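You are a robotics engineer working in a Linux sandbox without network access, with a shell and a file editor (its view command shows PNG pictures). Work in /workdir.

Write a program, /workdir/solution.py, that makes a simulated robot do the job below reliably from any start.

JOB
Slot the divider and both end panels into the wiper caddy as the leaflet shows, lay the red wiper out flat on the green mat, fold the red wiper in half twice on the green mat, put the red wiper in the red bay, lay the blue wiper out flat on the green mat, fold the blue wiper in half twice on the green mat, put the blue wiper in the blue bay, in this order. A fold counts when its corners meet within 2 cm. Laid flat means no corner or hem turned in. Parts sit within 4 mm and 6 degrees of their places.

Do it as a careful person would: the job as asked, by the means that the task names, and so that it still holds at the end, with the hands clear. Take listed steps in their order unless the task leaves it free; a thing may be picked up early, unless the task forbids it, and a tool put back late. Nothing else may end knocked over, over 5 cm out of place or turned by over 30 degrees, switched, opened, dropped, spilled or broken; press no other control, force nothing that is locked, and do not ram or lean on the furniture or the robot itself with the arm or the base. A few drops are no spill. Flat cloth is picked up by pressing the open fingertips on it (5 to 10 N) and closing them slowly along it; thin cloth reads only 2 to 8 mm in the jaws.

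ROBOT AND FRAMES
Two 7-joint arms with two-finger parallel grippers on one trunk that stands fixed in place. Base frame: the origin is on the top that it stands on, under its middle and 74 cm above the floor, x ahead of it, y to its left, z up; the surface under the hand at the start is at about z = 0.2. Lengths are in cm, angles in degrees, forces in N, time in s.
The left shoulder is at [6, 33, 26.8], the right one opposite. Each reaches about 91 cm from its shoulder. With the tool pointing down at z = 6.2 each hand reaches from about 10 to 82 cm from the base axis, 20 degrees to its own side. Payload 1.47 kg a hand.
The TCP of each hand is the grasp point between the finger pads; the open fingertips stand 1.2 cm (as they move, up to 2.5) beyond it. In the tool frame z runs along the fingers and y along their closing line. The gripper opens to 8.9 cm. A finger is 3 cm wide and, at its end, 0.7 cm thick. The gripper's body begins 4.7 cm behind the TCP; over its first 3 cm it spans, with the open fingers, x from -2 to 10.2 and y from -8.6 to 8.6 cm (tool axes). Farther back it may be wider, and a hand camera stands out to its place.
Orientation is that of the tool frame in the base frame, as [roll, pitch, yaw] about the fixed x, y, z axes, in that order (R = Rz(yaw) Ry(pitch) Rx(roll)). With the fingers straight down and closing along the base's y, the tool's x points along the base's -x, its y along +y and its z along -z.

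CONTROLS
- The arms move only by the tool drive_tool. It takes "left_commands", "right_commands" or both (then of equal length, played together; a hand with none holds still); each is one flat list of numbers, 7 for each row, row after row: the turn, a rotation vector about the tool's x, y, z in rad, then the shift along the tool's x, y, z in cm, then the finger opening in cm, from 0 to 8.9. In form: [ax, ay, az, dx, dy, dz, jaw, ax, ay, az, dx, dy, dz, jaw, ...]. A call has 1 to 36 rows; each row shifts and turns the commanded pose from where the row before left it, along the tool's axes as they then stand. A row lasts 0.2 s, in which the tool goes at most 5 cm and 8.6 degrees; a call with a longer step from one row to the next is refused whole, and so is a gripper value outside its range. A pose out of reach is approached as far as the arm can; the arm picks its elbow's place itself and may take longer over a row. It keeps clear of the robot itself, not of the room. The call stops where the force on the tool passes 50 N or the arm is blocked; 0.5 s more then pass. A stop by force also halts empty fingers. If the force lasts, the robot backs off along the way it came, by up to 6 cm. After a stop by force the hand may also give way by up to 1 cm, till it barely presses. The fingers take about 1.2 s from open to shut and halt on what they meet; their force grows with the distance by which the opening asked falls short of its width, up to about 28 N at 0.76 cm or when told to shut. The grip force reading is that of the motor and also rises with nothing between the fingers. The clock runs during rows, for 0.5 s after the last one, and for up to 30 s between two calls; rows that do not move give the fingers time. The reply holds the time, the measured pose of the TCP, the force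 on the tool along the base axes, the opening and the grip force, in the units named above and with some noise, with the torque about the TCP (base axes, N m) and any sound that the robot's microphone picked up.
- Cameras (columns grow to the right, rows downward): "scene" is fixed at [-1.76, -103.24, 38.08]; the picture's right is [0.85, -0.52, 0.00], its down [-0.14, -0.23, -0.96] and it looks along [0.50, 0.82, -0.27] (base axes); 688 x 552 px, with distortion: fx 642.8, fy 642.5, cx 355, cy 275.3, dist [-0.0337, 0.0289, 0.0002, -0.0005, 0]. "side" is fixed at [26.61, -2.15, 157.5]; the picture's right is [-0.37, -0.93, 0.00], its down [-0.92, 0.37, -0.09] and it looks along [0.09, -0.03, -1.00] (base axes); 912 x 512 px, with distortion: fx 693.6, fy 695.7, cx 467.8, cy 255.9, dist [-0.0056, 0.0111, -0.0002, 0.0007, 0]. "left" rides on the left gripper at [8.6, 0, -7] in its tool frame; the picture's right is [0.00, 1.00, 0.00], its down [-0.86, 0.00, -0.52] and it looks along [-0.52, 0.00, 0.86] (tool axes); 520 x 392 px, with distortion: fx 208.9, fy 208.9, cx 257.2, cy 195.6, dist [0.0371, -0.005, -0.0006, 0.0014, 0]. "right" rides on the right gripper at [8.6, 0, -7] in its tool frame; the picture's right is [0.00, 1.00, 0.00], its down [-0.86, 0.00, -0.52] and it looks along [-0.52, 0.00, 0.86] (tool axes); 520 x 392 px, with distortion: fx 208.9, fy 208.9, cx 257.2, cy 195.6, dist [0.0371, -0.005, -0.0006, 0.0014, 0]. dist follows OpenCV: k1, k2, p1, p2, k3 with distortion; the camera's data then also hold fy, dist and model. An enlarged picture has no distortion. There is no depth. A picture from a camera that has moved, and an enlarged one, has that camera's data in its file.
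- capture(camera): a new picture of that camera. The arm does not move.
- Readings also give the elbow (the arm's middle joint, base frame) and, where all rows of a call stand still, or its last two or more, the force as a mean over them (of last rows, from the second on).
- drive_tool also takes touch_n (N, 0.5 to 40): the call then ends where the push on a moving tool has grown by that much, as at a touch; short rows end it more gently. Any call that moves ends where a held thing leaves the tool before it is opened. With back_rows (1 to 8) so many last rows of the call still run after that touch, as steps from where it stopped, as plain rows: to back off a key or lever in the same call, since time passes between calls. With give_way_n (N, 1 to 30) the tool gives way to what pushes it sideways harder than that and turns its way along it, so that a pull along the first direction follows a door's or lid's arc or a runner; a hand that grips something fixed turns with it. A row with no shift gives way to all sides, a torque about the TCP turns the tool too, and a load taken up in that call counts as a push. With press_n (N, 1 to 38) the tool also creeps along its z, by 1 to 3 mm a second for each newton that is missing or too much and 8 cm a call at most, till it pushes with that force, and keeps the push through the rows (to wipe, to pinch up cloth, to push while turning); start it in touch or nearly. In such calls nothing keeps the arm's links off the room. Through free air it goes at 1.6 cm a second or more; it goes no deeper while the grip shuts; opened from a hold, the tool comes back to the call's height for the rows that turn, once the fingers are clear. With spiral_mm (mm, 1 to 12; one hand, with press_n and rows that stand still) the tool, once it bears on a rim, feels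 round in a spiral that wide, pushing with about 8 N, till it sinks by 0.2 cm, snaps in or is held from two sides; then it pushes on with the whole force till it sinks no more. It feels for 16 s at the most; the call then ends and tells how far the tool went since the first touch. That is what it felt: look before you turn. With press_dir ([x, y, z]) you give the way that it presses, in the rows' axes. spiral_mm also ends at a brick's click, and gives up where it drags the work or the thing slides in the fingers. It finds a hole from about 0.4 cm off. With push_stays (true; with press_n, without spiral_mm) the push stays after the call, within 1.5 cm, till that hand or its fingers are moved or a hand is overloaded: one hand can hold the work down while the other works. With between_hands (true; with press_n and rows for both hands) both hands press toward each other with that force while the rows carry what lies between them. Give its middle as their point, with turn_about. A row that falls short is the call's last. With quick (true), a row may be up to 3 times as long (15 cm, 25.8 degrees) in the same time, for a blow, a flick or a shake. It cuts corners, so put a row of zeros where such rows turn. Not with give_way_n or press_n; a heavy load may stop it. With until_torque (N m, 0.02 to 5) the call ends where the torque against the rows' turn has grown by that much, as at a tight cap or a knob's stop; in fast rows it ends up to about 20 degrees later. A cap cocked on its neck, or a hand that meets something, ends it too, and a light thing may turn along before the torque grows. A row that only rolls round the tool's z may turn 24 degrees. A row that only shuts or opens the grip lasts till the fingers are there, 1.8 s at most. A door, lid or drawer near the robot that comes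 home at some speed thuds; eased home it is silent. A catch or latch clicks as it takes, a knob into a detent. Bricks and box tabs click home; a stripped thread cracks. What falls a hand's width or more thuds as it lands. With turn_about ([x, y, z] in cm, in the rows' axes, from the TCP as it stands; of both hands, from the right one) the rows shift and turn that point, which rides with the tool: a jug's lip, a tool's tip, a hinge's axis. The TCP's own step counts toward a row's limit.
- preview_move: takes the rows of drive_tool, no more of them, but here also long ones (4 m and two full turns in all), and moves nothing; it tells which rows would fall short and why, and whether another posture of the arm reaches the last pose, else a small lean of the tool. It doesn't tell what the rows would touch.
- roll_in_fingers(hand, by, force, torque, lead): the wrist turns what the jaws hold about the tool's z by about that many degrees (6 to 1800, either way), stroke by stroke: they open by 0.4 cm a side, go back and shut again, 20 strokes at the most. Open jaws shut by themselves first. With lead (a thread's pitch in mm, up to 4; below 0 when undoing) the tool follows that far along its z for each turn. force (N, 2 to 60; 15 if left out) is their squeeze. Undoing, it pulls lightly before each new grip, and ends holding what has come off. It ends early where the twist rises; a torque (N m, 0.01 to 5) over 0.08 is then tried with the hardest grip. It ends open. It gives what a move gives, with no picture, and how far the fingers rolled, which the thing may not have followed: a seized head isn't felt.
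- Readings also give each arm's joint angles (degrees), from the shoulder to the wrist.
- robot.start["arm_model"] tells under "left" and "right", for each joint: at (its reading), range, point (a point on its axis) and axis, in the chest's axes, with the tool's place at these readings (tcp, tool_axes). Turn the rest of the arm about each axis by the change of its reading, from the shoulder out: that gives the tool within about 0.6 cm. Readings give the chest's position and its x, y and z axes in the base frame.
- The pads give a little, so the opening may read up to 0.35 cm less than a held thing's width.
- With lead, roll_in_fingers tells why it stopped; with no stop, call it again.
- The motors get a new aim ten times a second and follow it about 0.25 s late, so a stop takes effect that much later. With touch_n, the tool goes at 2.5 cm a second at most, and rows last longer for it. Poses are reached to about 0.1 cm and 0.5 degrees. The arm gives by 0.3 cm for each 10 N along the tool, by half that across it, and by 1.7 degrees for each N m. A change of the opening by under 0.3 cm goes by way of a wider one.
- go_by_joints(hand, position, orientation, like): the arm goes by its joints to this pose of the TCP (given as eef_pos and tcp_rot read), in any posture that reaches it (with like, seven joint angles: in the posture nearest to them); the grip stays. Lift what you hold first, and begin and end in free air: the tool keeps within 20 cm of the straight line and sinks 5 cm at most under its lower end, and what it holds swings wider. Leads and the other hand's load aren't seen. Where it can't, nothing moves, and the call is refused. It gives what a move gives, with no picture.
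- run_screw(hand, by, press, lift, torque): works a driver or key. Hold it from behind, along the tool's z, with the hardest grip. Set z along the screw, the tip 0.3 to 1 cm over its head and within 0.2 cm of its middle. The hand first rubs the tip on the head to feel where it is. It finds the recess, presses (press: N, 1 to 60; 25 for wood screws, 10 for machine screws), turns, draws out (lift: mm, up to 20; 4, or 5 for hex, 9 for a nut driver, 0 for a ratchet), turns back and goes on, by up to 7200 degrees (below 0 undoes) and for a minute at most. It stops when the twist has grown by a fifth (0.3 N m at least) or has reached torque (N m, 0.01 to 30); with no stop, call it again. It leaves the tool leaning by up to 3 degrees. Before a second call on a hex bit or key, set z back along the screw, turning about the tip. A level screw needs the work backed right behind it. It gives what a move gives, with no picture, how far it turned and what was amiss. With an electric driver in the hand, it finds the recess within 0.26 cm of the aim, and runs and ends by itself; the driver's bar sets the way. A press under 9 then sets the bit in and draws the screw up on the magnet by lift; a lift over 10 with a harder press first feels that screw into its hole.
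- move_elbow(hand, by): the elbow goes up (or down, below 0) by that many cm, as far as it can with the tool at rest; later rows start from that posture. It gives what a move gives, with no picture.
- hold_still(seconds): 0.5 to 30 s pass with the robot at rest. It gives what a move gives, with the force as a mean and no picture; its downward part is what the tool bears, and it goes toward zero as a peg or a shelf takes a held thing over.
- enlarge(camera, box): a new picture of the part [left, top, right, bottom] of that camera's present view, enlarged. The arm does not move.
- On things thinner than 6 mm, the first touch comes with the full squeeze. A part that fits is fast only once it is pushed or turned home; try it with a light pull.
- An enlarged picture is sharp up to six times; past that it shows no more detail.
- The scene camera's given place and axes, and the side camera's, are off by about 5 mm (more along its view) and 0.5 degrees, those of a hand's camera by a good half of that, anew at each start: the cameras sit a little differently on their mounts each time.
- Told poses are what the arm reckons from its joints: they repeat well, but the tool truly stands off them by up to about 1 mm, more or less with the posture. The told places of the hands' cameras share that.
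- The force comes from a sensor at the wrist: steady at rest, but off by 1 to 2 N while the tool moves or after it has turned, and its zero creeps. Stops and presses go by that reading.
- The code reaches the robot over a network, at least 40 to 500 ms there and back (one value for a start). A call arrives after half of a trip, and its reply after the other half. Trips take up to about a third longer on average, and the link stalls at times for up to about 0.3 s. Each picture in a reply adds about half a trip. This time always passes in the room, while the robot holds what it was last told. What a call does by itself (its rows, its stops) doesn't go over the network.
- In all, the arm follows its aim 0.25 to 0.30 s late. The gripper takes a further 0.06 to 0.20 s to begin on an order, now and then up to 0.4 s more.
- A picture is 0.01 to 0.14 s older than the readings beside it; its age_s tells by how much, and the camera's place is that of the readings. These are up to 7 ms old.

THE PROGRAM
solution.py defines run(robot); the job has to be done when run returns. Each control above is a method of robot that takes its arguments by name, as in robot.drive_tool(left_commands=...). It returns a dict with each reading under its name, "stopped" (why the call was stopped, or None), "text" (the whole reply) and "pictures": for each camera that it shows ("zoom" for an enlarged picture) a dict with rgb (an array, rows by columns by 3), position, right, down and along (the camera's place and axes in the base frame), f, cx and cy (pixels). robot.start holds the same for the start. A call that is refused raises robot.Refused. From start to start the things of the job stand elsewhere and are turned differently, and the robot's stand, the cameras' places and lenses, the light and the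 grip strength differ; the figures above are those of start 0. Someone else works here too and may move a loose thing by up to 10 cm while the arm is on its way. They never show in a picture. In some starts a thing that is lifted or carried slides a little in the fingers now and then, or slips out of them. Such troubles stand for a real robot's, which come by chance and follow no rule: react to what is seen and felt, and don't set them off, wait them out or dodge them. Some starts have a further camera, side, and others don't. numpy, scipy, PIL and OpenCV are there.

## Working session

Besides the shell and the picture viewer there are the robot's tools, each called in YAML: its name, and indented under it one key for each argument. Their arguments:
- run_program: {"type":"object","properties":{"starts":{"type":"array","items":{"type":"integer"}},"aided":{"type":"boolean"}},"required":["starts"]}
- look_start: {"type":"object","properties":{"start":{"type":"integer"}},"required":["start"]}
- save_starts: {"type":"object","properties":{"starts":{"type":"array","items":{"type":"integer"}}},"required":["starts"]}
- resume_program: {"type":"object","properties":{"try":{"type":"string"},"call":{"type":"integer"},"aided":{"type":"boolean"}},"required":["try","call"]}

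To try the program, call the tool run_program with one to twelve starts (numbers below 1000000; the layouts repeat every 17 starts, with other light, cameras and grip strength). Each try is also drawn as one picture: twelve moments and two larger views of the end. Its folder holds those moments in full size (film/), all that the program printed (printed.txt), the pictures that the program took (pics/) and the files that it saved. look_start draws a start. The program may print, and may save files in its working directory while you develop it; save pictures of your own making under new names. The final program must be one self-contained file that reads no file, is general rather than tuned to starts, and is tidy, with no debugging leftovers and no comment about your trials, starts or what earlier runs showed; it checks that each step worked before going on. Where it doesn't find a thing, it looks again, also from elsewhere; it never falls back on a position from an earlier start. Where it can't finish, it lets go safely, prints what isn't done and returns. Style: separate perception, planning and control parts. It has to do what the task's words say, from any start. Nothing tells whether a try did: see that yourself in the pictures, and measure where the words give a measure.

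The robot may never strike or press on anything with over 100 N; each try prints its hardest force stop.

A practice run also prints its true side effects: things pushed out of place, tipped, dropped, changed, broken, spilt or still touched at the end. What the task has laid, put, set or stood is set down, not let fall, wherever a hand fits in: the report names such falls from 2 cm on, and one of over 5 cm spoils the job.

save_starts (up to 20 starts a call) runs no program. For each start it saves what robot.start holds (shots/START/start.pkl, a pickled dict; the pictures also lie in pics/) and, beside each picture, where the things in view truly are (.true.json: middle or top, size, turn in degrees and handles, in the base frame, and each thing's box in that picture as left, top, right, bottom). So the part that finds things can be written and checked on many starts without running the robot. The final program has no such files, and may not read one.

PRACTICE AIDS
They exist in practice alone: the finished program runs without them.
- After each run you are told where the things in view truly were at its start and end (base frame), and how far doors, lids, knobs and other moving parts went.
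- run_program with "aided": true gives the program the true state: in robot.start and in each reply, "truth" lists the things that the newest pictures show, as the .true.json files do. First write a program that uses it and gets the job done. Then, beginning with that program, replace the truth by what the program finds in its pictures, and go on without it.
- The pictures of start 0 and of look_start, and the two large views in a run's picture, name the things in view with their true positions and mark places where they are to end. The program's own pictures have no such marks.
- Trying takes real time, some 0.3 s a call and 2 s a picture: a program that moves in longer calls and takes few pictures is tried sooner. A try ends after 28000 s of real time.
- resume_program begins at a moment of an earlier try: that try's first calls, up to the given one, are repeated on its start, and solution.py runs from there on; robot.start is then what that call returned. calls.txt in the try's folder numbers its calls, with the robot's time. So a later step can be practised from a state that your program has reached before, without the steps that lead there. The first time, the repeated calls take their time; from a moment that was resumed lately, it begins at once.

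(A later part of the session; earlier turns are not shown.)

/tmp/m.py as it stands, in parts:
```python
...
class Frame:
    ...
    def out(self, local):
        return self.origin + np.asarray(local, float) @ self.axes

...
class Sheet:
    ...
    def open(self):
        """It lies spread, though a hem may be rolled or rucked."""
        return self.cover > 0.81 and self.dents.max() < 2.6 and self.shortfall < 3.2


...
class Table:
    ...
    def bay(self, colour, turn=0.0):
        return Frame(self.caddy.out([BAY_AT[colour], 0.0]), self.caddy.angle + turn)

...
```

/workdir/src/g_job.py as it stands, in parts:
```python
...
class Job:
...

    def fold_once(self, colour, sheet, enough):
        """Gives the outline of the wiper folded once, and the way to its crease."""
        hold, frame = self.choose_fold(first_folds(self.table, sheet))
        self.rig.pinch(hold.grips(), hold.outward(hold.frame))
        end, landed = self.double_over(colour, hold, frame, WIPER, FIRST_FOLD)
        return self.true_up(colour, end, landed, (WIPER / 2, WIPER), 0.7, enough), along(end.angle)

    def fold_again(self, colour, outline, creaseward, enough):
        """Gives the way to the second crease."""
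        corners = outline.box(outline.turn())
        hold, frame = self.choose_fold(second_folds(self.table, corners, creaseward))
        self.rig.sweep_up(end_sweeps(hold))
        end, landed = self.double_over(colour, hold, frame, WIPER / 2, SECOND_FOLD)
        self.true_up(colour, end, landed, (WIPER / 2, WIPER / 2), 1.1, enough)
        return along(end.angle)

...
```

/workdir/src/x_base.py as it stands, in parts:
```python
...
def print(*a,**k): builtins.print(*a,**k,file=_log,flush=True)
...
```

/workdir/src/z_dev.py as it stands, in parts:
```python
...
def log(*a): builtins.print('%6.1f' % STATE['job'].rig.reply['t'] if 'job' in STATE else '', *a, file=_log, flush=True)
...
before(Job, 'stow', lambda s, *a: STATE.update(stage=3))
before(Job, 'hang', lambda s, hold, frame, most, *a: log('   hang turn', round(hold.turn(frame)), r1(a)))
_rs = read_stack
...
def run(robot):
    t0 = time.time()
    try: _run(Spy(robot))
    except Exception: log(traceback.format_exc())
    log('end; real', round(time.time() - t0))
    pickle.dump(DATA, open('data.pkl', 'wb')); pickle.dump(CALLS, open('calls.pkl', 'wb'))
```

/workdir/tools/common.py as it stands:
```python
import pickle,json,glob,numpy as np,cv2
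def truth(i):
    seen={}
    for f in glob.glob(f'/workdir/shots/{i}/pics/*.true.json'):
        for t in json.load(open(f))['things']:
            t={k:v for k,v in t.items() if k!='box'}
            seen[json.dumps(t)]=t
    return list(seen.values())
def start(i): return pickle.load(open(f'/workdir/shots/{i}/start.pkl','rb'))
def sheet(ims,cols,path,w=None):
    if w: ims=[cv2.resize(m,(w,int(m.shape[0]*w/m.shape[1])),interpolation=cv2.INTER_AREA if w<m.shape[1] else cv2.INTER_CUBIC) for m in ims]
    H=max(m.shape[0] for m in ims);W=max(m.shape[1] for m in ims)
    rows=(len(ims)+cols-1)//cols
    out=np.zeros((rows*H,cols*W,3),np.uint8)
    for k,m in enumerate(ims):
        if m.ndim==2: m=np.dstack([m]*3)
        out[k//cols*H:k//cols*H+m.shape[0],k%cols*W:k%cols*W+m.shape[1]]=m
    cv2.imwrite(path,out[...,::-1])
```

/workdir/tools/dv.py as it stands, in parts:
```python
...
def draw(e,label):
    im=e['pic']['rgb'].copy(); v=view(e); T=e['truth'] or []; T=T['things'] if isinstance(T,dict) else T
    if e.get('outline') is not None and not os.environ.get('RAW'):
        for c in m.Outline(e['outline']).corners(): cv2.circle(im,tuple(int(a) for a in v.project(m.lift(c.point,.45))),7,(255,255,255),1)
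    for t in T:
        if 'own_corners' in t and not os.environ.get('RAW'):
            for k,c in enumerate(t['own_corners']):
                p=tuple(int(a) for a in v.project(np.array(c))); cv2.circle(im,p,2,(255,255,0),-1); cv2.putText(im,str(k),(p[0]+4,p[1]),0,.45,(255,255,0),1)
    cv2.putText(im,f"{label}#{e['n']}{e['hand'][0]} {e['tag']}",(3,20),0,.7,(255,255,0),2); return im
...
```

run_program:
  starts: [0,1,2,3,4,5,6,7,8,9,10,13]
  aided: true

```text
start 0: the program ran to its end; ended at 1237 s after 658 calls; force stops 1, the hardest at 50 N; side effects: none; picture: runs/031_start0/film.png
truly, at the start (base frame, cm): caddy end panel middle [24.2, -4.3, 4.5], turned -141.0 degrees; caddy divider middle [24.1, -22.2, 2.7], turned 8.0 degrees; caddy end panel middle [41.3, -18.9, 4.5], turned -111.0 degrees; red wiper middle [25.8, 26.7, 1.8], its own corners [[33.6, 17.7, 0.1], [29.2, 27.1, 0.1], [24.3, 36.8, 0.1], [23.5, 18.6, 0.6]], 24% lying open; green mat top [47.3, -19.0, 0.2], turned 90.0 degrees; red bay top [32.6, -41.0, 0.6], turned 90.0 degrees; blue wiper middle [53.6, 26.9, 1.7], its own corners [[60.3, 21.1, 0.1], [55.9, 27.6, 0.1], [44.2, 37.1, 0.1], [54.5, 22.0, 2.5]], 24% lying open; blue bay top [50.4, -41.0, 0.6], turned 90.0 degrees; wiper caddy leaflet middle [61.0, -8.4, 13.5], turned -91.0 degrees; wiper caddy middle [41.5, -41.0, 3.0], turned -90.0 degrees
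truly, at the end (base frame, cm): caddy end panel middle [23.7, -41.0, 4.9], turned -90.0 degrees; caddy divider middle [41.5, -41.0, 3.1], turned 90.0 degrees; caddy end panel middle [59.3, -40.8, 4.9], turned -90.0 degrees; red wiper middle [44.7, -1.5, 0.5], its own corners [[33.8, -14.1, 0.6], [36.6, 13.0, 1.2], [41.7, 11.2, 0.4], [43.4, -16.1, 0.3]], 63% lying open; green mat top [47.3, -19.0, 0.2], turned 90.0 degrees; red bay top [32.6, -41.0, 0.6], turned 90.0 degrees; blue wiper middle [53.6, 26.9, 1.7], its own corners [[60.3, 21.1, 0.1], [55.9, 27.6, 0.1], [44.2, 37.1, 0.1], [54.5, 22.0, 2.5]], 24% lying open; blue bay top [50.4, -41.0, 0.6], turned 90.0 degrees; red hose plug middle [32.2, -58.6, 0.8], turned 0.0 degrees; red hose plug middle [24.2, -58.6, 0.8], turned 0.0 degrees; blue hose plug middle [28.2, -64.1, 0.8], turned 0.0 degrees; blue hose plug middle [36.2, -64.1, 0.8], turned 0.0 degrees; wiper caddy middle [41.5, -41.0, 3.0], turned -90.0 degrees; yellow hose plug middle [40.2, -70.6, 0.8], turned 0.0 degrees

start 1: the program ran to its end; ended at 1403 s after 726 calls; force stops 0; side effects: none; picture: runs/031_start1/film.png
truly, at the start (base frame, cm): caddy end panel middle [24.4, 17.2, 4.5], turned -65.0 degrees; caddy divider middle [33.5, 17.5, 2.7], turned -90.0 degrees; caddy end panel middle [39.8, 21.9, 4.5], turned -101.0 degrees; red wiper middle [26.6, 66.8, 1.5], its own corners [[33.6, 58.0, 0.1], [30.1, 69.7, 0.1], [23.1, 75.2, 0.1], [26.1, 56.8, 0.1]], 31% lying open; green mat top [47.2, 16.0, 0.2], turned 90.0 degrees; red bay top [32.6, -6.0, 0.6], turned 90.0 degrees; blue wiper middle [57.4, 59.4, 1.3], its own corners [[60.5, 51.7, 0.1], [59.1, 59.2, 0.1], [51.5, 72.2, 0.1], [64.9, 64.2, 0.3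]], 29% lying open; blue bay top [50.4, -6.0, 0.6], turned 90.0 degrees; wiper caddy middle [41.5, -6.0, 3.0], turned -90.0 degrees; wiper caddy leaflet middle [61.2, 27.1, 13.5], turned -86.0 degrees; red hose plug middle [32.2, -23.6, 0.8], turned 0.0 degrees; red hose plug middle [24.2, -23.6, 0.8], turned 0.0 degrees; blue hose plug middle [36.2, -29.1, 0.8], turned 0.0 degrees
truly, at the end (base frame, cm): caddy end panel middle [23.7, -6.0, 4.9], turned -90.0 degrees; caddy divider middle [41.6, -5.9, 3.1], turned -90.0 degrees; caddy end panel middle [59.3, -6.1, 4.9], turned 90.0 degrees; red wiper middle [35.0, 27.3, 0.9], its own corners [[32.7, 27.0, 0.3], [35.2, 41.2, 0.3], [42.3, 28.1, 0.3], [34.7, 8.6, 0.3]], 77% lying open; green mat top [47.2, 16.0, 0.2], turned 90.0 degrees; red bay top [32.6, -6.0, 0.6], turned 90.0 degrees; blue wiper middle [57.4, 59.4, 1.3], its own corners [[60.5, 51.7, 0.1], [59.1, 59.2, 0.1], [51.5, 72.2, 0.1], [64.9, 64.2, 0.3]], 29% lying open; blue bay top [50.4, -6.0, 0.6], turned 90.0 degrees; yellow hose plug middle [40.2, -35.6, 0.8], turned 0.0 degrees; blue hose plug middle [28.2, -29.1, 0.8], turned 0.0 degrees; blue hose plug middle [36.2, -29.1, 0.8], turned 0.0 degrees; red hose plug middle [32.2, -23.6, 0.8], turned 0.0 degrees; red hose plug middle [24.2, -23.6, 0.8], turned 0.0 degrees

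start 2: the program ran to its end; ended at 1345 s after 720 calls; force stops 0; side effects: none; picture: runs/031_start2/film.png
truly, at the start (base frame, cm): caddy end panel middle [22.1, 10.6, 4.5], turned -141.0 degrees; caddy divider middle [33.1, 14.1, 2.7], turned -89.0 degrees; caddy end panel middle [42.9, 12.2, 4.5], turned 126.0 degrees; red wiper middle [24.7, 58.3, 1.9], its own corners [[26.5, 47.4, 0.1], [28.6, 57.8, 0.1], [28.3, 65.0, 0.1], [19.0, 51.0, 1.1]], 22% lying open; green mat top [47.3, 6.0, 0.2], turned 90.0 degrees; red bay top [32.6, -16.0, 0.6], turned 90.0 degrees; blue wiper middle [48.6, 58.7, 1.7], its own corners [[55.7, 53.1, 0.1], [51.6, 59.7, 0.1], [41.6, 69.6, 0.1], [43.7, 51.8, 0.1]], 27% lying open; blue bay top [50.4, -16.0, 0.6], turned 90.0 degrees; wiper caddy leaflet middle [61.6, 16.7, 13.5], turned -88.0 degrees; wiper caddy middle [41.5, -16.0, 3.0], turned -90.0 degrees
truly, at the end (base frame, cm): caddy end panel middle [23.7, -16.1, 4.9], turned -90.0 degrees; caddy divider middle [41.5, -16.0, 3.1], turned -90.0 degrees; caddy end panel middle [59.4, -16.0, 4.9], turned 90.0 degrees; red wiper middle [34.9, 14.3, 0.5], its own corners [[23.7, -0.7, 0.3], [50.2, 2.7, 0.3], [46.9, 29.6, 0.3], [20.2, 26.3, 0.1]], 97% lying open; green mat top [47.3, 6.0, 0.2], turned 90.0 degrees; red bay top [32.6, -16.0, 0.6], turned 90.0 degrees; blue wiper middle [48.6, 58.7, 1.7], its own corners [[55.7, 53.1, 0.1], [51.6, 59.7, 0.1], [41.6, 69.6, 0.1], [43.7, 51.8, 0.1]], 27% lying open; blue bay top [50.4, -16.0, 0.6], turned 90.0 degrees; yellow hose plug middle [40.2, -45.6, 0.8], turned 0.0 degrees; blue hose plug middle [28.2, -39.1, 0.8], turned 0.0 degrees; blue hose plug middle [36.2, -39.1, 0.8], turned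 0.0 degrees; red hose plug middle [32.2, -33.6, 0.8], turned 0.0 degrees; red hose plug middle [24.2, -33.6, 0.8], turned 0.0 degrees

start 3: the program ran to its end; ended at 1252 s after 659 calls; force stops 1, the hardest at 62 N; side effects: none; picture: runs/031_start3/film.png
truly, at the start (base frame, cm): caddy end panel middle [14.8, -17.3, 4.3], turned -69.0 degrees; caddy divider middle [32.6, -12.7, 2.7], turned -108.0 degrees; caddy end panel middle [46.4, -9.1, 4.5], turned -79.0 degrees; red wiper middle [24.8, 32.2, 1.8], its own corners [[31.3, 23.4, 0.1], [29.3, 35.7, 0.1], [24.4, 39.7, 0.5], [21.5, 26.3, 0.1]], 22% lying open; green mat top [47.3, -14.0, 0.2], turned 90.0 degrees; red bay top [32.6, -36.0, 0.6], turned 90.0 degrees; blue wiper middle [49.8, 26.6, 2.3], its own corners [[55.6, 20.0, 0.1], [50.6, 27.8, 0.1], [39.9, 36.8, 0.4], [52.4, 22.9, 4.0]], 19% lying open; blue bay top [50.4, -36.0, 0.6], turned 90.0 degrees; wiper caddy leaflet middle [63.1, -2.0, 13.5], turned -89.0 degrees; wiper caddy middle [41.5, -36.0, 3.0], turned -90.0 degrees
truly, at the end (base frame, cm): caddy end panel middle [23.7, -36.1, 4.9], turned -90.0 degrees; caddy divider middle [41.5, -35.9, 3.1], turned -90.0 degrees; caddy end panel middle [59.3, -35.9, 4.9], turned -90.0 degrees; red wiper middle [38.9, 0.2, 1.5], its own corners [[41.6, -15.6, 0.4], [33.7, -3.7, 0.6], [35.1, 12.3, 1.1], [42.3, -7.1, 0.3]], 37% lying open; green mat top [47.3, -14.0, 0.2], turned 90.0 degrees; red bay top [32.6, -36.0, 0.6], turned 90.0 degrees; blue wiper middle [49.8, 26.6, 2.3], its own corners [[55.6, 20.0, 0.1], [50.6, 27.8, 0.1], [39.9, 36.8, 0.4], [52.4, 22.9, 4.0]], 19% lying open; blue bay top [50.4, -36.0, 0.6], turned 90.0 degrees; red hose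 plug middle [32.2, -53.6, 0.8], turned 0.0 degrees; blue hose plug middle [28.2, -59.1, 0.8], turned 0.0 degrees; blue hose plug middle [36.2, -59.1, 0.8], turned 0.0 degrees; red hose plug middle [24.2, -53.6, 0.8], turned 0.0 degrees; yellow hose plug middle [40.2, -65.6, 0.8], turned 0.0 degrees; wiper caddy middle [41.5, -36.0, 3.0], turned -90.0 degrees

start 4: the program ran to its end; ended at 1294 s after 661 calls; force stops 0; side effects: none; picture: runs/031_start4/film.png
truly, at the start (base frame, cm): caddy end panel middle [33.7, 2.2, 4.5], turned -95.0 degrees; caddy divider middle [26.9, -6.1, 2.7], turned -80.0 degrees; caddy end panel middle [41.9, -5.1, 4.5], turned -85.0 degrees; red wiper middle [25.4, 42.4, 2.4], its own corners [[29.9, 32.9, 0.1], [28.5, 42.2, 0.1], [25.5, 51.0, 0.1], [27.3, 38.0, 2.9]], 16% lying open; green mat top [42.3, -9.0, 0.2], turned 90.0 degrees; red bay top [27.6, -31.0, 0.6], turned 90.0 degrees; blue wiper middle [49.2, 39.0, 1.7], its own corners [[57.4, 37.2, 0.1], [50.4, 41.9, 0.1], [40.3, 47.1, 0.1], [49.8, 33.3, 3.4]], 21% lying open; blue bay top [45.4, -31.0, 0.6], turned 90.0 degrees; wiper caddy leaflet middle [56.9, 1.8, 13.5], turned -94.0 degrees; wiper caddy middle [36.5, -31.0, 3.0], turned -90.0 degrees
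truly, at the end (base frame, cm): caddy end panel middle [18.7, -31.0, 4.9], turned -90.0 degrees; caddy divider middle [36.5, -31.0, 3.1], turned -90.0 degrees; caddy end panel middle [54.2, -31.0, 4.9], turned -90.0 degrees; red wiper middle [32.9, 0.5, 1.1], its own corners [[30.3, 14.1, 0.6], [29.8, -12.9, 0.3], [32.5, -12.5, 0.3], [33.9, 12.4, 0.3]], 31% lying open; green mat top [42.3, -9.0, 0.2], turned 90.0 degrees; red bay top [27.6, -31.0, 0.6], turned 90.0 degrees; blue wiper middle [49.2, 39.0, 1.7], its own corners [[57.4, 37.2, 0.1], [50.4, 41.9, 0.1], [40.3, 47.1, 0.1], [49.8, 33.3, 3.4]], 21% lying open; blue bay top [45.4, -31.0, 0.6], turned 90.0 degrees; blue hose plug middle [31.2, -54.1, 0.8], turned 0.0 degrees; red hose plug middle [27.2, -48.6, 0.8], turned 0.0 degrees; yellow hose plug middle [35.2, -60.6, 0.8], turned 0.0 degrees; blue hose plug middle [23.2, -54.1, 0.8], turned 0.0 degrees; red hose plug middle [19.2, -48.6, 0.8], turned 0.0 degrees; wiper caddy middle [36.5, -31.0, 3.0], turned -90.0 degrees

start 5: the program ran to its end; ended at 449 s after 313 calls; force stops 0; side effects: none; picture: runs/031_start5/film.png
truly, at the start (base frame, cm): caddy end panel middle [28.5, -9.9, 4.5], turned 96.0 degrees; caddy divider middle [46.7, -6.4, 2.7], turned 87.0 degrees; caddy end panel middle [38.1, -8.2, 4.5], turned -63.0 degrees; red wiper middle [25.2, 35.0, 2.0], its own corners [[29.1, 24.6, 0.5], [30.3, 35.7, 0.1], [27.5, 42.6, 0.1], [19.1, 31.7, 1.4]], 20% lying open; green mat top [47.3, -9.0, 0.2], turned 90.0 degrees; red bay top [32.6, -31.0, 0.6], turned 90.0 degrees; blue wiper middle [47.9, 37.7, 1.7], its own corners [[53.6, 32.9, 0.1], [49.3, 39.5, 0.1], [41.7, 49.3, 0.1], [40.0, 30.9, 0.1]],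 27% lying open; blue bay top [50.4, -31.0, 0.6], turned 90.0 degrees; wiper caddy leaflet middle [62.7, 1.3, 13.5], turned -88.0 degrees; wiper caddy middle [41.5, -31.0, 3.0], turned -90.0 degrees
truly, at the end (base frame, cm): caddy end panel middle [22.7, -10.6, 0.9], turned 96.0 degrees; caddy divider middle [41.6, -30.9, 3.1], turned 90.0 degrees; caddy end panel middle [32.7, -11.0, 2.5], turned -62.0 degrees; red wiper middle [25.2, 35.0, 2.0], its own corners [[29.1, 24.6, 0.5], [30.3, 35.7, 0.1], [27.5, 42.6, 0.1], [19.1, 31.7, 1.4]], 20% lying open; green mat top [47.3, -9.0, 0.2], turned 90.0 degrees; red bay top [32.6, -31.0, 0.6], turned 90.0 degrees; blue wiper middle [47.9, 37.7, 1.7], its own corners [[53.6, 32.9, 0.1], [49.3, 39.5, 0.1], [41.7, 49.3, 0.1], [40.0, 30.9, 0.1]], 27% lying open; blue bay top [50.4, -31.0, 0.6], turned 90.0 degrees; blue hose plug middle [28.2, -54.1, 0.8], turned 0.0 degrees; blue hose plug middle [36.2, -54.1, 0.8], turned 0.0 degrees; red hose plug middle [32.2, -48.6, 0.8], turned 0.0 degrees; red hose plug middle [24.2, -48.6, 0.8], turned 0.0 degrees; yellow hose plug middle [40.2, -60.6, 0.8], turned 0.0 degrees; wiper caddy middle [41.5, -31.0, 3.0], turned -90.0 degrees
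Stopped: a end panel is not in its slot. Not done: slot in the end panel at +18 cm; slot in the end panel at -18 cm; measure the cleared mat; flatten, fold and stow the red wiper; flatten, fold and stow the blue wiper.

start 6: the program ran to its end; ended at 248 s after 174 calls; force stops 0; side effects: none; picture: runs/031_start6/film.png
truly, at the start (base frame, cm): caddy end panel middle [9.3, 13.3, 4.4], turned 1.0 degrees; caddy divider middle [26.6, 11.4, 2.7], turned -62.0 degrees; caddy end panel middle [39.5, 19.4, 4.5], turned -97.0 degrees; red wiper middle [19.0, 59.4, 1.9], its own corners [[20.7, 49.0, 0.1], [24.4, 58.6, 0.1], [22.7, 67.1, 0.5], [15.8, 51.3, 0.4]], 21% lying open; green mat top [42.3, 11.0, 0.2], turned 90.0 degrees; red bay top [27.6, -11.0, 0.6], turned 90.0 degrees; blue wiper middle [46.6, 60.1, 1.7], its own corners [[51.1, 51.1, 0.1], [48.9, 59.4, 0.1], [42.0, 73.2, 0.1], [52.5, 61.0, 0.1]], 24% lying open; blue bay top [45.4, -11.0, 0.6], turned 90.0 degrees; wiper caddy leaflet middle [57.0, 21.9, 13.5], turned -87.0 degrees; wiper caddy middle [36.5, -11.0, 3.0], turned -90.0 degrees
truly, at the end (base frame, cm): caddy end panel middle [9.3, 13.3, 4.4], turned 1.0 degrees; caddy divider middle [36.5, -10.9, 3.1], turned -90.0 degrees; caddy end panel middle [54.4, -10.9, 4.9], turned -90.0 degrees; red wiper middle [19.0, 59.4, 1.9], its own corners [[20.7, 49.0, 0.1], [24.4, 58.6, 0.1], [22.7, 67.1, 0.5], [15.8, 51.3, 0.4]], 21% lying open; green mat top [42.3, 11.0, 0.2], turned 90.0 degrees; red bay top [27.6, -11.0, 0.6], turned 90.0 degrees; blue wiper middle [46.6, 60.1, 1.7], its own corners [[51.1, 51.1, 0.1], [48.9, 59.4, 0.1], [42.0, 73.2, 0.1], [52.5, 61.0, 0.1]], 24% lying open; blue bay top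 [45.4, -11.0, 0.6], turned 90.0 degrees; yellow hose plug middle [35.2, -40.6, 0.8], turned 0.0 degrees; blue hose plug middle [31.2, -34.1, 0.8], turned 0.0 degrees; blue hose plug middle [23.2, -34.1, 0.8], turned 0.0 degrees; red hose plug middle [27.2, -28.6, 0.8], turned 0.0 degrees; red hose plug middle [19.2, -28.6, 0.8], turned 0.0 degrees
Stopped: a pose was out of reach. Not done: slot in the end panel at -18 cm; measure the cleared mat; flatten, fold and stow the red wiper; flatten, fold and stow the blue wiper.

start 7: the program ran to its end; ended at 1345 s after 688 calls; force stops 0; side effects: none; picture: runs/031_start7/film.png
truly, at the start (base frame, cm): caddy end panel middle [21.6, -24.5, 4.5], turned -87.0 degrees; caddy divider middle [27.4, -26.2, 2.7], turned -86.0 degrees; caddy end panel middle [38.3, -22.3, 4.5], turned -103.0 degrees; red wiper middle [19.4, 16.5, 1.8], its own corners [[25.9, 7.4, 0.1], [23.4, 17.1, 0.2], [16.8, 25.7, 0.1], [17.6, 7.4, 0.9]], 25% lying open; green mat top [42.3, -29.0, 0.2], turned 90.0 degrees; red bay top [27.6, -51.0, 0.6], turned 90.0 degrees; blue wiper middle [47.9, 16.2, 1.6], its own corners [[55.1, 9.0, 0.1], [49.9, 16.0, 0.1], [42.8, 28.9, 0.1], [40.2, 9.3, 0.1]], 30% lying open; blue bay top [45.4, -51.0, 0.6], turned 90.0 degrees; wiper caddy leaflet middle [58.4, -18.0, 13.5], turned -90.0 degrees; wiper caddy middle [36.5, -51.0, 3.0], turned -90.0 degrees; red hose plug middle [27.2, -68.6, 0.8], turned 0.0 degrees; blue hose plug middle [31.2, -74.1, 0.8], turned 0.0 degrees
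truly, at the end (base frame, cm): caddy end panel middle [18.6, -51.0, 4.9], turned -90.0 degrees; caddy divider middle [36.4, -51.1, 3.1], turned -90.0 degrees; caddy end panel middle [54.4, -51.0, 4.9], turned -90.0 degrees; red wiper middle [27.6, -51.9, 1.2], its own corners [[33.9, -44.7, 1.4], [34.3, -45.1, 1.3], [35.1, -47.0, 1.4], [32.9, -46.1, 2.6]], 27% lying open; green mat top [42.3, -29.0, 0.2], turned 90.0 degrees; red bay top [27.6, -51.0, 0.6], turned 90.0 degrees; blue wiper middle [27.3, -10.4, 0.8], its own corners [[17.1, -24.0, 0.3], [39.1, -21.0, 0.3], [38.9, 0.7, 0.3], [14.6, 0.7, 1.1]], 79% lying open; blue bay top [45.4, -51.0, 0.6], turned 90.0 degrees; wiper caddy middle [36.5, -51.0, 3.0], turned -90.0 degrees; red hose plug middle [27.2, -68.6, 0.8], turned 0.0 degrees; red hose plug middle [19.2, -68.6, 0.8], turned 0.0 degrees; blue hose plug middle [31.2, -74.1, 0.8], turned 0.0 degrees; blue hose plug middle [23.2, -74.1, 0.8], turned 0.0 degrees; yellow hose plug middle [35.2, -80.6, 0.8], turned 0.0 degrees

start 8: the program ran to its end; ended at 1243 s after 654 calls; force stops 0; side effects: none; picture: runs/031_start8/film.png
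truly, at the start (base frame, cm): caddy end panel middle [21.2, -15.0, 4.5], turned -45.0 degrees; caddy divider middle [33.1, -12.2, 2.7], turned -91.0 degrees; caddy end panel middle [44.5, -19.1, 4.5], turned 36.0 degrees; red wiper middle [27.4, 30.5, 2.1], its own corners [[31.1, 19.9, 0.1], [30.4, 31.7, 0.1], [27.9, 40.6, 0.1], [29.9, 25.3, 3.2]], 17% lying open; green mat top [47.3, -14.0, 0.2], turned 90.0 degrees; red bay top [32.6, -36.0, 0.6], turned 90.0 degrees; blue wiper middle [46.1, 36.5, 1.5], its own corners [[53.8, 29.2, 0.1], [49.5, 35.9, 0.1], [39.8, 46.4, 0.1], [49.5, 45.0, 0.1]], 28% lying open; blue bay top [50.4, -36.0, 0.6], turned 90.0 degrees; wiper caddy leaflet middle [63.4, -3.0, 13.5], turned -90.0 degrees; wiper caddy middle [41.5, -36.0, 3.0], turned -90.0 degrees
truly, at the end (base frame, cm): caddy end panel middle [23.6, -36.0, 4.9], turned -90.0 degrees; caddy divider middle [41.5, -36.0, 3.1], turned -90.0 degrees; caddy end panel middle [59.3, -36.1, 4.9], turned -90.0 degrees; red wiper middle [37.2, 3.6, 1.9], its own corners [[36.5, -0.7, 0.3], [36.6, -1.2, 1.8], [37.7, 9.0, 0.3], [33.6, 2.1, 0.7]], 19% lying open; green mat top [47.3, -14.0, 0.2], turned 90.0 degrees; red bay top [32.6, -36.0, 0.6], turned 90.0 degrees; blue wiper middle [46.1, 36.5, 1.5], its own corners [[53.8, 29.2, 0.1], [49.5, 35.9, 0.1], [39.8, 46.4, 0.1], [49.5, 45.0, 0.1]], 28% lying open; blue bay top [50.4, -36.0, 0.6], turned 90.0 degrees; red hose plug middle [32.2, -53.6, 0.8], turned 0.0 degrees; blue hose plug middle [28.2, -59.1, 0.8], turned 0.0 degrees; blue hose plug middle [36.2, -59.1, 0.8], turned 0.0 degrees; red hose plug middle [24.2, -53.6, 0.8], turned 0.0 degrees; yellow hose plug middle [40.2, -65.6, 0.8], turned 0.0 degrees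; wiper caddy middle [41.5, -36.0, 3.0], turned -90.0 degrees

start 9: the program ran to its end; ended at 1510 s after 740 calls; force stops 1, the hardest at 50 N; side effects: none; picture: runs/031_start9/film.png
truly, at the start (base frame, cm): caddy end panel middle [17.9, -23.1, 4.5], turned -80.0 degrees; caddy divider middle [26.9, -29.4, 2.7], turned 110.0 degrees; caddy end panel middle [40.8, -19.0, 4.5], turned 63.0 degrees; red wiper middle [24.9, 21.8, 2.3], its own corners [[30.1, 11.8, 0.1], [27.6, 23.7, 0.1], [23.3, 30.2, 0.1], [25.2, 15.1, 0.7]], 18% lying open; green mat top [42.3, -29.0, 0.2], turned 90.0 degrees; red bay top [27.6, -51.0, 0.6], turned 90.0 degrees; blue wiper middle [50.1, 14.7, 1.7], its own corners [[58.5, 10.4, 0.1], [52.7, 15.8, 0.1], [41.5, 24.7, 0.1], [47.6, 6.4, 0.1]], 29% lying open; blue bay top [45.4, -51.0, 0.6], turned 90.0 degrees; wiper caddy leaflet middle [58.4, -18.0, 13.5], turned -90.0 degrees; wiper caddy middle [36.5, -51.0, 3.0], turned -90.0 degrees; red hose plug middle [27.2, -68.6, 0.8], turned 0.0 degrees; blue hose plug middle [31.2, -74.1, 0.8], turned 0.0 degrees
truly, at the end (base frame, cm): caddy end panel middle [18.7, -51.1, 4.9], turned 90.0 degrees; caddy divider middle [36.5, -50.9, 3.1], turned 90.0 degrees; caddy end panel middle [54.3, -51.0, 4.9], turned -90.0 degrees; red wiper middle [29.7, -11.9, 1.7], its own corners [[39.6, -11.5, 0.9], [40.1, -12.7, 0.3], [23.9, -11.4, 0.4], [25.8, -6.6, 2.2]], 21% lying open; green mat top [42.3, -29.0, 0.2], turned 90.0 degrees; red bay top [27.6, -51.0, 0.6], turned 90.0 degrees; blue wiper middle [50.1, 14.7, 1.7], its own corners [[58.5, 10.4, 0.1], [52.7, 15.8, 0.1], [41.5, 24.7, 0.1], [47.6, 6.4, 0.1]], 29% lying open; blue bay top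 [45.4, -51.0, 0.6], turned 90.0 degrees; wiper caddy middle [36.5, -51.0, 3.0], turned -90.0 degrees; red hose plug middle [27.2, -68.6, 0.8], turned 0.0 degrees; red hose plug middle [19.2, -68.6, 0.8], turned 0.0 degrees; blue hose plug middle [31.2, -74.1, 0.8], turned 0.0 degrees; blue hose plug middle [23.2, -74.1, 0.8], turned 0.0 degrees; yellow hose plug middle [35.2, -80.6, 0.8], turned 0.0 degrees

start 10: the program ran to its end; ended at 1256 s after 670 calls; force stops 1, the hardest at 50 N; side effects: none; picture: runs/031_start10/film.png
truly, at the start (base frame, cm): caddy end panel middle [26.8, -19.4, 4.5], turned -109.0 degrees; caddy divider middle [36.5, -18.0, 2.7], turned 92.0 degrees; caddy end panel middle [45.8, -22.2, 4.5], turned 66.0 degrees; red wiper middle [24.8, 23.6, 1.9], its own corners [[32.4, 15.6, 0.1], [27.7, 26.2, 0.1], [20.4, 32.9, 0.1], [26.6, 17.5, 0.2]], 21% lying open; green mat top [47.3, -24.0, 0.2], turned 90.0 degrees; red bay top [32.6, -46.0, 0.6], turned 90.0 degrees; blue wiper middle [51.5, 23.1, 1.4], its own corners [[58.7, 16.3, 0.1], [54.4, 22.8, 0.1], [45.7, 35.2, 0.1], [47.5, 17.0, 0.7]], 29% lying open; blue bay top [50.4, -46.0, 0.6], turned 90.0 degrees; wiper caddy leaflet middle [63.4, -13.0, 13.5], turned -90.0 degrees; wiper caddy middle [41.5, -46.0, 3.0], turned -90.0 degrees
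truly, at the end (base frame, cm): caddy end panel middle [23.6, -45.9, 4.9], turned -90.0 degrees; caddy divider middle [41.4, -45.9, 3.1], turned 90.0 degrees; caddy end panel middle [59.2, -45.9, 4.9], turned 90.0 degrees; red wiper middle [32.8, -5.8, 0.6], its own corners [[46.1, 7.7, 1.0], [21.2, 6.9, 0.7], [21.1, -19.2, 0.7], [46.1, -18.6, 0.3]], 87% lying open; green mat top [47.3, -24.0, 0.2], turned 90.0 degrees; red bay top [32.6, -46.0, 0.6], turned 90.0 degrees; blue wiper middle [51.5, 23.1, 1.4], its own corners [[58.7, 16.3, 0.1], [54.4, 22.8, 0.1], [45.7, 35.2, 0.1], [47.5, 17.0, 0.7]], 29% lying open; blue bay top [50.4, -46.0, 0.6], turned 90.0 degrees; red hose plug middle [32.2, -63.6, 0.8], turned 0.0 degrees; wiper caddy middle [41.5, -46.0, 3.0], turned -90.0 degrees; red hose plug middle [24.2, -63.6, 0.8], turned 0.0 degrees; blue hose plug middle [28.2, -69.1, 0.8], turned 0.0 degrees; blue hose plug middle [36.2, -69.1, 0.8], turned 0.0 degrees; yellow hose plug middle [40.2, -75.6, 0.8], turned 0.0 degrees

start 13: the program ran to its end; ended at 1120 s after 572 calls; force stops 0; side effects: none; picture: runs/031_start13/film.png
truly, at the start (base frame, cm): caddy end panel middle [15.7, -15.3, 4.3], turned -69.0 degrees; caddy divider middle [30.0, -14.8, 2.7], turned -59.0 degrees; caddy end panel middle [43.6, -18.2, 4.5], turned -58.0 degrees; red wiper middle [23.5, 27.7, 1.9], its own corners [[31.8, 20.2, 0.1], [28.6, 28.7, 0.1], [21.9, 35.6, 0.2], [25.2, 19.2, 0.4]], 21% lying open; green mat top [47.3, -19.0, 0.2], turned 90.0 degrees; red bay top [32.6, -41.0, 0.6], turned 90.0 degrees; blue wiper middle [51.0, 30.5, 1.6], its own corners [[53.9, 23.8, 0.1], [52.4, 30.8, 0.1], [49.4, 43.8, 0.1], [48.9, 27.7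, 5.7]], 22% lying open; blue bay top [50.4, -41.0, 0.6], turned 90.0 degrees; wiper caddy middle [41.5, -41.0, 3.0], turned -90.0 degrees; wiper caddy leaflet middle [62.8, -8.8, 13.5], turned -89.0 degrees; red hose plug middle [32.2, -58.6, 0.8], turned 0.0 degrees
truly, at the end (base frame, cm): caddy end panel middle [23.8, -40.9, 4.9], turned -90.0 degrees; caddy divider middle [41.6, -41.0, 3.1], turned -90.0 degrees; caddy end panel middle [59.4, -41.1, 4.9], turned -90.0 degrees; red wiper middle [40.3, -8.7, 0.9], its own corners [[43.5, -22.4, 0.3], [36.1, -7.9, 0.3], [44.0, 8.7, 1.7], [26.7, -10.3, 0.3]], 50% lying open; green mat top [47.3, -19.0, 0.2], turned 90.0 degrees; red bay top [32.6, -41.0, 0.6], turned 90.0 degrees; blue wiper middle [51.0, 30.5, 1.6], its own corners [[53.9, 23.8, 0.1], [52.4, 30.8, 0.1], [49.4, 43.8, 0.1], [48.9, 27.7, 5.7]], 22% lying open; blue bay top [50.4, -41.0, 0.6], turned 90.0 degrees; red hose plug middle [32.2, -58.6, 0.8], turned 0.0 degrees; red hose plug middle [24.2, -58.6, 0.8], turned 0.0 degrees; blue hose plug middle [28.2, -64.1, 0.8], turned 0.0 degrees; blue hose plug middle [36.2, -64.1, 0.8], turned 0.0 degrees; wiper caddy middle [41.5, -41.0, 3.0], turned -90.0 degrees; yellow hose plug middle [40.2, -70.6, 0.8], turned 0.0 degrees
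```

```bash
cd /workdir; cat > tools/seq.py <<'E'
import sys,re,glob
# seq.py prefix starts...: compact sequence of the cloth work
for st in sys.argv[2:]:
    L=open(f'/workdir/runs/{sys.argv[1]}_start{st}/log.txt').read().split('\n'); out=[]; on=False; pend=None; tr=None
    for i,l in enumerate(L):
        t=l[:6].strip()
        if 'VARIANT' in l: on=True; out.append(f"\n  [{t[:-2]} {' '.join(l.split()[2:])}]")
        if not on: continue
        if k:=re.search(r'see_wiper #(\d+) . cover ([\d.]+) fault ([\d.]+)',l): out.append(f"#{k[1]}:{k[2][1:4] if k[2][0]=='0' else '1.0'}"+(f"/f{k[3]}" if float(k[2])>.8 else '')); tr=None
        elif k:=re.search(r'pair (\w) at .* off \[(.*?)\]',l): pend=f"{k[1]}({k[2].replace(', ',',')})"; out.append('?')
        elif 'hang turn' in l and pend: out[len(out)-1-out[::-1].index('?')]=pend; pend=None
        elif '> lay_from_tip' in l: out.append('K'); pend=None
        elif 'stroke True' in l: out.append('S')
        elif 'stroke False' in l: out.append('s?')
        elif k:=re.search(r'> (fold_once|fold_again|stow|unstow|flatten)',l): out.append({'fold_once':'F1','fold_again':'F2','stow':'STOW','unstow':'UNSTOW','flatten':f'\n    {t[:-2]}|'}[k[1]]); pend=None
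        elif k:=re.search(r'stack(\d) spread ([\d.]+).*GAPS \[(.*)\]',l):
            g=k[3].split(', '); out.append(f"{k[2]}"+(f"<{g[1] if k[1]=='1' else g[5]}>" if 'stack' in L[i-1] else ''))
        elif k:=re.search(r'RESULT bay.*GAPS \[(.*?)\]',l): out.append(f"BAY<{k[1].split(', ')[5]}>")
        elif (k:=re.search(r'TROUBLE in \w+ (.*)',l)) and k[1]!=tr: tr=k[1]; out.append('!'+re.sub(r'the |stopped in row \d+ ','',k[1])[:26].replace(' ','_'))
        elif 'end; real' in l: out.append(f'END {t[:-2]}')
    print('==',st,' '.join(out))
E
python tools/seq.py 031 0 1 2 3 4 7 8 9 10 13
```

```text
== 0 
  [196 red long] 
    196| #17:.23 K #19:.45 D(3.3,1.1) #21:.38 H(6.3,2.4) #23:.50 H(2.5,9.3) #25:.58 K #27:.40 D(1.8,3.7) #29:.48 H(3.1,3.5) #32:.74 H(3.8,3.8) #34:.86/f2.9 S #36:.99/f1.7 S #38:1.0/f1.4 S #40:1.0/f1.0 S #42:.99/f1.2 F1 #46:.45 0.7 1.9<2.4> S #48:.44 0.5 4.1<3.0> !corners_of_fold_do_not_mee 
    731| #50:.44 H(7.8,8.1) #52:.55 H(3.3,4.8) #56:.43 H(3.3,3.2) #58:.19 K #60:.32 D(3.3,2.0) #62:.41 ? H(1.8,3.4) #64:.88/f3.3 H(3.7,3.1) #66:.85/f3.1 S #69:1.0/f0.8 F1 !(right_hand):_force_on_too 
    1110| #71:.95/f2.1 S #73:1.0/f0.7 F1 #77:.50 3.8 2.2<2.8> !corners_of_fold_do_not_mee 
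    1194| #79:.50 H(8.3,8.7) END 1236
== 1 
  [287 red short] 
    287| #21:.30 K #23:.48 D(3.5,2.9) #25:.46 H(1.3,1.4) #28:.87/f2.7 s? s? H(3.2,3.6) #30:.88/f2.6 S #32:.99/f0.6 S #34:1.0/f0.4 F1 #38:.50 2.2 0.4<2.9> S #40:.50 0.8 0.6<0.9> S #42:.50 0.5 0.4<0.7> F2 #48:.27 1.5 1.3<5.3> s? S S #50:.26 0.5 0.8<4.7> s? S #52:.26 0.9 0.8<4.8> !corners_of_fold_do_not_mee 
    777| #54:.26 K #57:.24 K #60:.31 K #62:.39 D(2.4,7.2) #64:.36 ? H(0.9,2.9) #66:.96/f1.1 S #68:.98/f0.7 S #70:.99/f0.4 H(3.4,3.5) #72:.88/f2.6 !(left_hand):_arm_was_block #74:.99/f0.6 S #76:.99/f0.5 S #78:1.0/f0.5 F1 #82:.50 2.0 0.6<4.3> S #84:.47 0.6 0.3<2.9> F2 !hands_do_not_reach_end_of_ 
    1234| #86:.47 H(10.4,6.5) #89:.59 H(3.0,2.9) #91:.45 ? K END 1402
== 2 
  [207 red long] 
    207| #18:.22 K #20:.44 D(3.4,2.9) #22:.39 H(2.7,3.2) #24:.87/f2.9 H(3.4,3.3) #26:.89/f2.4 !(left_hand):_arm_was_block #28:.99/f1.4 S #30:.99/f1.4 S #32:.99/f1.5 S #34:1.0/f0.7 S #36:.99/f0.9 F1 #40:.44 0.1 4.1<2.3> !corners_of_fold_do_not_mee 
    612| #42:.44 H(8.0,7.8) #45:.47 H(4.4,3.1) #47:.88/f2.6 S #49:.98/f1.1 S #51:1.0/f0.6 F1 #55:.46 0.1 1.3<2.3> S #57:.46 0.1 0.5<1.9> F2 #63:.24 3.6 2.5<3.7> !corners_of_fold_do_not_mee 
    874| #65:.24 K #68:.22 K #71:.39 D(8.3,2.2) #73:.33 ? H(2.4,1.4) #76:.43 H(3.9,3.1) #78:.46 H(2.7,2.5) #80:.90/f2.9 S #82:.94/f2.7 S #84:.94/f1.4 S #86:.98/f1.0 F1 !hands_do_not_reach_end_of_ 
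    1259| #88:.98/f1.2 s? s? s? s? H(3.3,3.4) #90:.95/f0.9 S #92:.96/f0.9 S END 1345
== 3 
  [207 red short] 
    207| #20:.22 K #24:.35 D(3.1,1.8) #26:.36 ? H(3.4,2.3) #28:.82/f3.8 H(3.6,3.4) #30:.87/f2.9 S #33:1.0/f1.1 S #35:1.0/f1.4 S #37:.99/f1.4 S #39:1.0/f1.5 H(3.6,3.1) #41:.88/f2.4 S #44:1.0/f0.4 F1 #48:.49 1.6 0.4<1.6> S #50:.50 0.6 0.4<1.0> F2 !(left_hand):_force_on_tool 
    658| #52:.48 H(10.0,8.5) #55:.59 H(3.5,2.5) #57:.93/f2.0 S #59:1.0/f0.6 F1 #63:.50 2.2 0.6<3.8> S #65:.47 1.1 0.3<2.5> S #67:.48 1.3 0.2<3.5> F2 !lower_end_of_wiper_did_not 
    937| #72:.21 K #75:.23 K #77:.31 D(1.8,3.7) #79:.66 H(1.4,3.3) !wiper_slipped_from_a_hand #81:.26 K #84:.31 K END 1252
== 4 
  [229 red long] 
    229| #17:.15 K #20:.31 D(3.2,3.1) #22:.37 H(7.2,3.2) #24:.34 H(2.4,6.1) #28:.49 H(1.9,2.7) #30:.81/f4.0 H(7.8,7.8) #32:.79 H(3.5,2.7) #34:.91/f2.4 S #36:.94/f1.6 !(left_hand):_arm_was_block #39:.98/f0.7 F1 #43:.49 0.3 0.7<1.4> F2 !lower_end_of_wiper_did_not 
    762| #48:.20 K #51:.25 D(1.8,0.9) #53:.42 H(1.6,1.8) #55:.53 H(3.0,2.1) #57:.67 H(1.9,2.3) #59:.70 H(3.4,5.7) #61:.64 ? K #63:.61 H(2.2,3.3) #65:.86/f3.1 S #67:.99/f1.5 S #69:1.0/f1.4 S #71:1.0/f1.4 S #73:1.0/f0.9 F1 !lower_end_of_wiper_did_not 
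    1290| END 1294
== 7 
  [208 red short] 
    208| #17:.24 K #19:.41 D(3.2,2.4) #21:.42 H(2.5,4.2) #23:.37 K #25:.32 D(3.1,2.7) #27:.47 H(1.4,1.6) #29:.85/f3.3 H(2.9,4.5) #31:.85/f3.2 !(right_hand):_arm_was_bloc #33:.99/f0.8 F1 #37:.49 0.8 0.9<0.8> S #39:.49 0.4 0.9<0.8> S #41:.49 0.1 0.9<0.7> F2 #47:.26 1.7 1.9<3.7> s? S S #49:.25 1.7 0.5<3.3> s? S #51:.26 0.5 0.6<3.1> STOW #54:.26 BAY<2.7> 
  [845 blue long] 
    845| #58:.27 K #60:.48 D(4.4,5.0) #62:.37 ? H(5.5,4.1) #64:.42 K #67:.34 D(2.0,2.0) #69:.38 H(3.7,2.5) #71:.77 H(3.9,3.6) END 1344
== 8 
  [288 red long] 
    288| #25:.16 K #28:.34 D(3.4,2.5) #30:.51 H(3.0,3.1) #32:.74 H(4.5,3.5) #34:.72 H(3.6,4.1) #36:.69 H(8.1,8.1) #38:.79 H(3.4,3.5) #40:.91/f1.9 S #42:.99/f0.5 F1 #46:.49 4.1 0.6<0.7> !corners_of_fold_do_not_mee 
    718| #48:.49 H(9.8,9.4) #51:.61 H(2.6,3.5) #53:.86/f2.9 S #55:.99/f0.3 F1 #59:.47 4.0 4.0<1.0> !corners_of_fold_do_not_mee 
    890| #61:.47 H(9.6,10.2) #64:.59 H(3.7,1.0) #66:.55 H(6.5,3.4) #68:.65 H(8.2,2.3) #72:.44 K #74:.48 D(1.6,3.3) #76:.45 H(3.6,2.9) !wiper_slipped_from_a_hand END 1243
== 9 
  [243 red short] 
    243| #18:.18 K #20:.40 D(3.4,3.3) #22:.38 ? H(3.9,3.2) #24:.64 H(2.0,3.5) #26:.90/f2.2 !(right_hand):_arm_was_bloc #28:.99/f0.7 F1 #32:.47 0.8 1.6<3.9> S #34:.45 0.8 0.3<2.4> S #36:.46 0.7 0.6<2.4> F2 #42:.26 1.3 1.5<5.0> s? S S #44:.26 0.9 1.1<4.3> s? S S #46:.26 1.1 0.4<4.0> !corners_of_fold_do_not_mee 
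    727| #48:.26 K #50:.40 ? #52:.39 K #54:.42 D(2.7,7.1) #56:.43 ? H(3.7,1.0) #58:.84/f4.0 H(3.3,3.6) #60:.85/f3.2 !(right_hand):_arm_was_bloc #64:.97/f0.7 F1 #68:.49 0.9 4.1<1.3> !corners_of_fold_do_not_mee 
    1125| #70:.49 H(9.6,9.9) #73:.55 H(4.3,2.4) #76:.90/f3.0 !(right_hand):_arm_was_bloc #81:.98/f1.1 S #84:.97/f0.9 F1 #88:.45 0.5 1.3<2.0> S #90:.47 0.5 1.4<2.1> S #92:.47 1.1 0.7<2.6> F2 !lower_end_of_wiper_did_not 
    1504| END 1509
== 10 
  [215 red long] 
    215| #17:.20 K #19:.27 D(3.1,4.9) #21:.33 ? H(2.9,3.2) #23:.73 H(3.7,2.9) #25:.84/f3.4 H(3.5,3.4) #27:.87/f2.7 S #29:1.0/f0.9 F1 #33:.50 2.4 0.4<2.7> S #35:.48 2.7 0.6<2.6> S #37:.47 2.7 0.3<3.9> !corners_of_fold_do_not_mee 
    545| #39:.47 H(10.5,8.2) #41:.60 H(2.9,2.7) #43:.95/f1.2 S #45:1.0/f0.3 F1 #49:.47 4.0 1.4<4.1> !corners_of_fold_do_not_mee 
    715| #51:.48 H(5.3,9.6) #53:.62 H(3.3,2.4) #55:.89/f2.3 S #57:1.0/f0.4 F1 #61:.51 1.3 0.4<1.4> S #63:.50 0.5 0.2<0.8> F2 !lower_end_of_wiper_did_not 
    961| #69:.22 K #72:.32 D(2.9,1.1) #74:.57 H(3.1,2.3) #78:.65 ? !(right_hand):_force_on_too #82:.66 H(3.8,3.2) #84:.87/f3.9 H(2.3,3.3) END 1256
== 13 
  [204 red short] 
    204| #20:.20 K #22:.33 D(8.3,4.0) !wiper_slipped_from_a_hand #25:.16 K #28:.20 D(3.3,3.0) #30:.24 H(1.4,2.4) #33:.45 H(3.2,3.3) #35:.66 H(3.5,3.6) #37:.87/f2.9 S #39:.99/f0.6 F1 #43:.49 1.3 0.7<1.2> S #45:.49 2.1 0.3<2.5> S #47:.50 0.8 0.2<1.0> F2 #53:.26 1.7 1.5<19.3> !corners_of_fold_do_not_mee 
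    758| #55:.26 K #58:.20 K #61:.22 K #63:.42 D(2.5,2.2) #65:.38 H(3.8,1.6) #67:.41 H(3.3,1.2) #69:.35 ? K #71:.33 D(3.1,2.7) END 1119
```

```bash
cd /workdir; python - <<'E'
s=open('tools/dv.py').read()
a=s.index("    if e.get('outline') is not None and not"); b=s.index("    for t in T:")
open('tools/dv.py','w').write(s[:a]+s[b:])
E
grep -h -A1 -E "true_up red 0.7" runs/031_start*/log.txt >/dev/null; for s in 0 1 2 3 4 7 8 9 10 13; do awk -v s=$s '/> true_up .* 0.7/{n=2} /stack1/&&n>0{n--; sub(/.*stack1 /,""); sub(/GAPS.*/,""); gsub(/, /,","); printf "%s%s", (n==1? "s" s " ":" | "), $0; if(n==0) print ""}' runs/031_start$s/log.txt; done | sed -E 's/spread [0-9.]+ //g; s/outer \[[^]]*\] //g; s/size \[([0-9.]+),[0-9.]+\]/d\1/g' | cut -c1-170; python tools/dv.py 4 480 031_start0:46,77 031_start1:38,82 031_start2:40,55 031_start3:48,63 031_start8:46,59 031_start10:33,49
```

```text
s0 upper [-0.4,0.6] d13.3 true [[0.2,0.2,0.7],[0.8,-1.4,2.4]]  | upper [1.9,-0.2] d13.3 true [[0.1,-0.2,0.3],[1.8,0.9,0.6]] 
s0 upper [3.1,0.1] d14.4 true [[-0.7,-0.6,0.3],[-0.2,0.5,1.0]]  | upper [2.1,0.0] d14.4 true [[-0.0,-0.0,0.6],[2.6,-1.0,0.6]] 
s1 upper [2.1,0.5] d14.0 true [[0.1,0.2,0.3],[3.0,0.5,0.5]]  | upper [0.3,-0.3] d14.0 true [[0.1,-0.4,0.3],[0.1,0.2,0.5]] 
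s1 upper [1.8,0.1] d14.2 true [[-0.1,0.1,0.3],[4.2,-0.3,0.5]]  | upper [0.5,-0.3] d14.2 true [[-0.0,-0.5,0.3],[0.5,-0.3,0.6]] 
s2 upper [0.0,0.1] d12.7 true [[-0.3,-0.1,0.3],[1.6,-1.4,0.5]]  | upper [4.1,0.3] d12.7 true [[0.3,-0.2,0.8],[0.2,0.8,0.9]] 
s2 upper [-0.1,-0.0] d14.0 true [[-0.2,-0.1,0.3],[1.0,-1.6,0.5]]  | upper [-1.2,0.5] d14.0 true [[0.4,0.7,0.9],[-1.2,2.2,1.1]] 
s3 upper [1.0,-0.1] d14.1 true [[-0.3,-1.1,0.3],[1.1,-0.5,0.6]]  | upper [-0.4,-0.1] d14.1 true [[-0.0,-0.3,0.3],[-0.4,0.4,0.7]] 
s3 upper [2.2,0.6] d14.1 true [[0.4,0.4,0.3],[4.2,-0.0,0.6]]  | upper [0.4,-0.2] d14.1 true [[0.0,-0.2,0.6],[0.8,-0.2,0.6]] 
s4 upper [-0.3,0.1] d14.3 true [[0.2,0.2,0.3],[0.3,-0.8,0.5]]  | upper [0.5,-0.5] d14.3 true [[-0.1,-0.0,0.3],[1.1,-0.1,1.1]] 
s7 upper [0.1,0.8] d13.7 true [[0.2,0.4,0.3],[-0.3,0.1,0.5]]  | upper [0.3,-0.4] d13.7 true [[0.8,-0.1,0.7],[0.2,-0.5,1.1]] 
s8 upper [3.6,-0.5] d14.2 true [[0.1,0.1,0.3],[-0.2,-0.2,0.5]]  | upper [0.3,-0.5] d14.2 true [[0.2,-0.2,0.5],[0.9,-0.4,0.6]] 
s8 upper [3.5,-0.2] d13.5 true [[-0.1,-0.0,0.3],[-0.7,-0.8,0.8]]  | upper [3.6,-0.0] d13.5 true [[-0.4,0.3,0.4],[0.0,0.1,0.4]] 
s9 upper [-0.4,0.6] d13.9 true [[0.2,0.6,0.5],[-0.2,-0.1,1.7]]  | upper [1.6,-0.1] d13.9 true [[0.2,0.1,0.3],[4.1,0.1,0.5]] 
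s9 upper [-0.7,0.5] d14.0 true [[0.2,0.2,0.4],[-0.1,-0.0,1.6]]  | upper [3.8,-0.6] d14.0 true [[0.2,-0.2,0.3],[-0.3,-0.4,0.4]] 
s9 upper [-0.1,-0.1] d13.4 true [[0.3,0.5,0.6],[-0.3,-1.1,1.6]]  | upper [1.0,-0.7] d13.4 true [[0.3,-0.1,0.3],[-0.1,-0.4,0.4]] 
s10 upper [1.7,0.8] d14.5 true [[2.2,-0.2,0.5],[-0.4,0.3,1.1]]  | upper [0.2,-0.3] d14.5 true [[0.0,-0.2,0.3],[0.5,-0.1,0.5]] 
s10 upper [3.8,0.5] d13.1 true [[-0.2,0.1,0.4],[0.0,-0.2,1.1]]  | upper [1.2,0.0] d13.1 true [[0.2,-0.1,0.3],[4.1,0.7,0.5]] 
s10 upper [1.0,0.4] d14.1 true [[1.2,-0.1,0.5],[-0.0,0.1,1.1]]  | upper [0.2,-0.1] d14.1 true [[0.1,0.0,0.3],[0.5,0.1,0.6]] 
s13 upper [1.2,0.5] d13.9 true [[-0.1,0.0,0.3],[0.1,0.0,0.5]]  | upper [0.6,-0.3] d13.9 true [[-0.1,-0.2,0.5],[1.0,-0.3,1.0]] 
15
```

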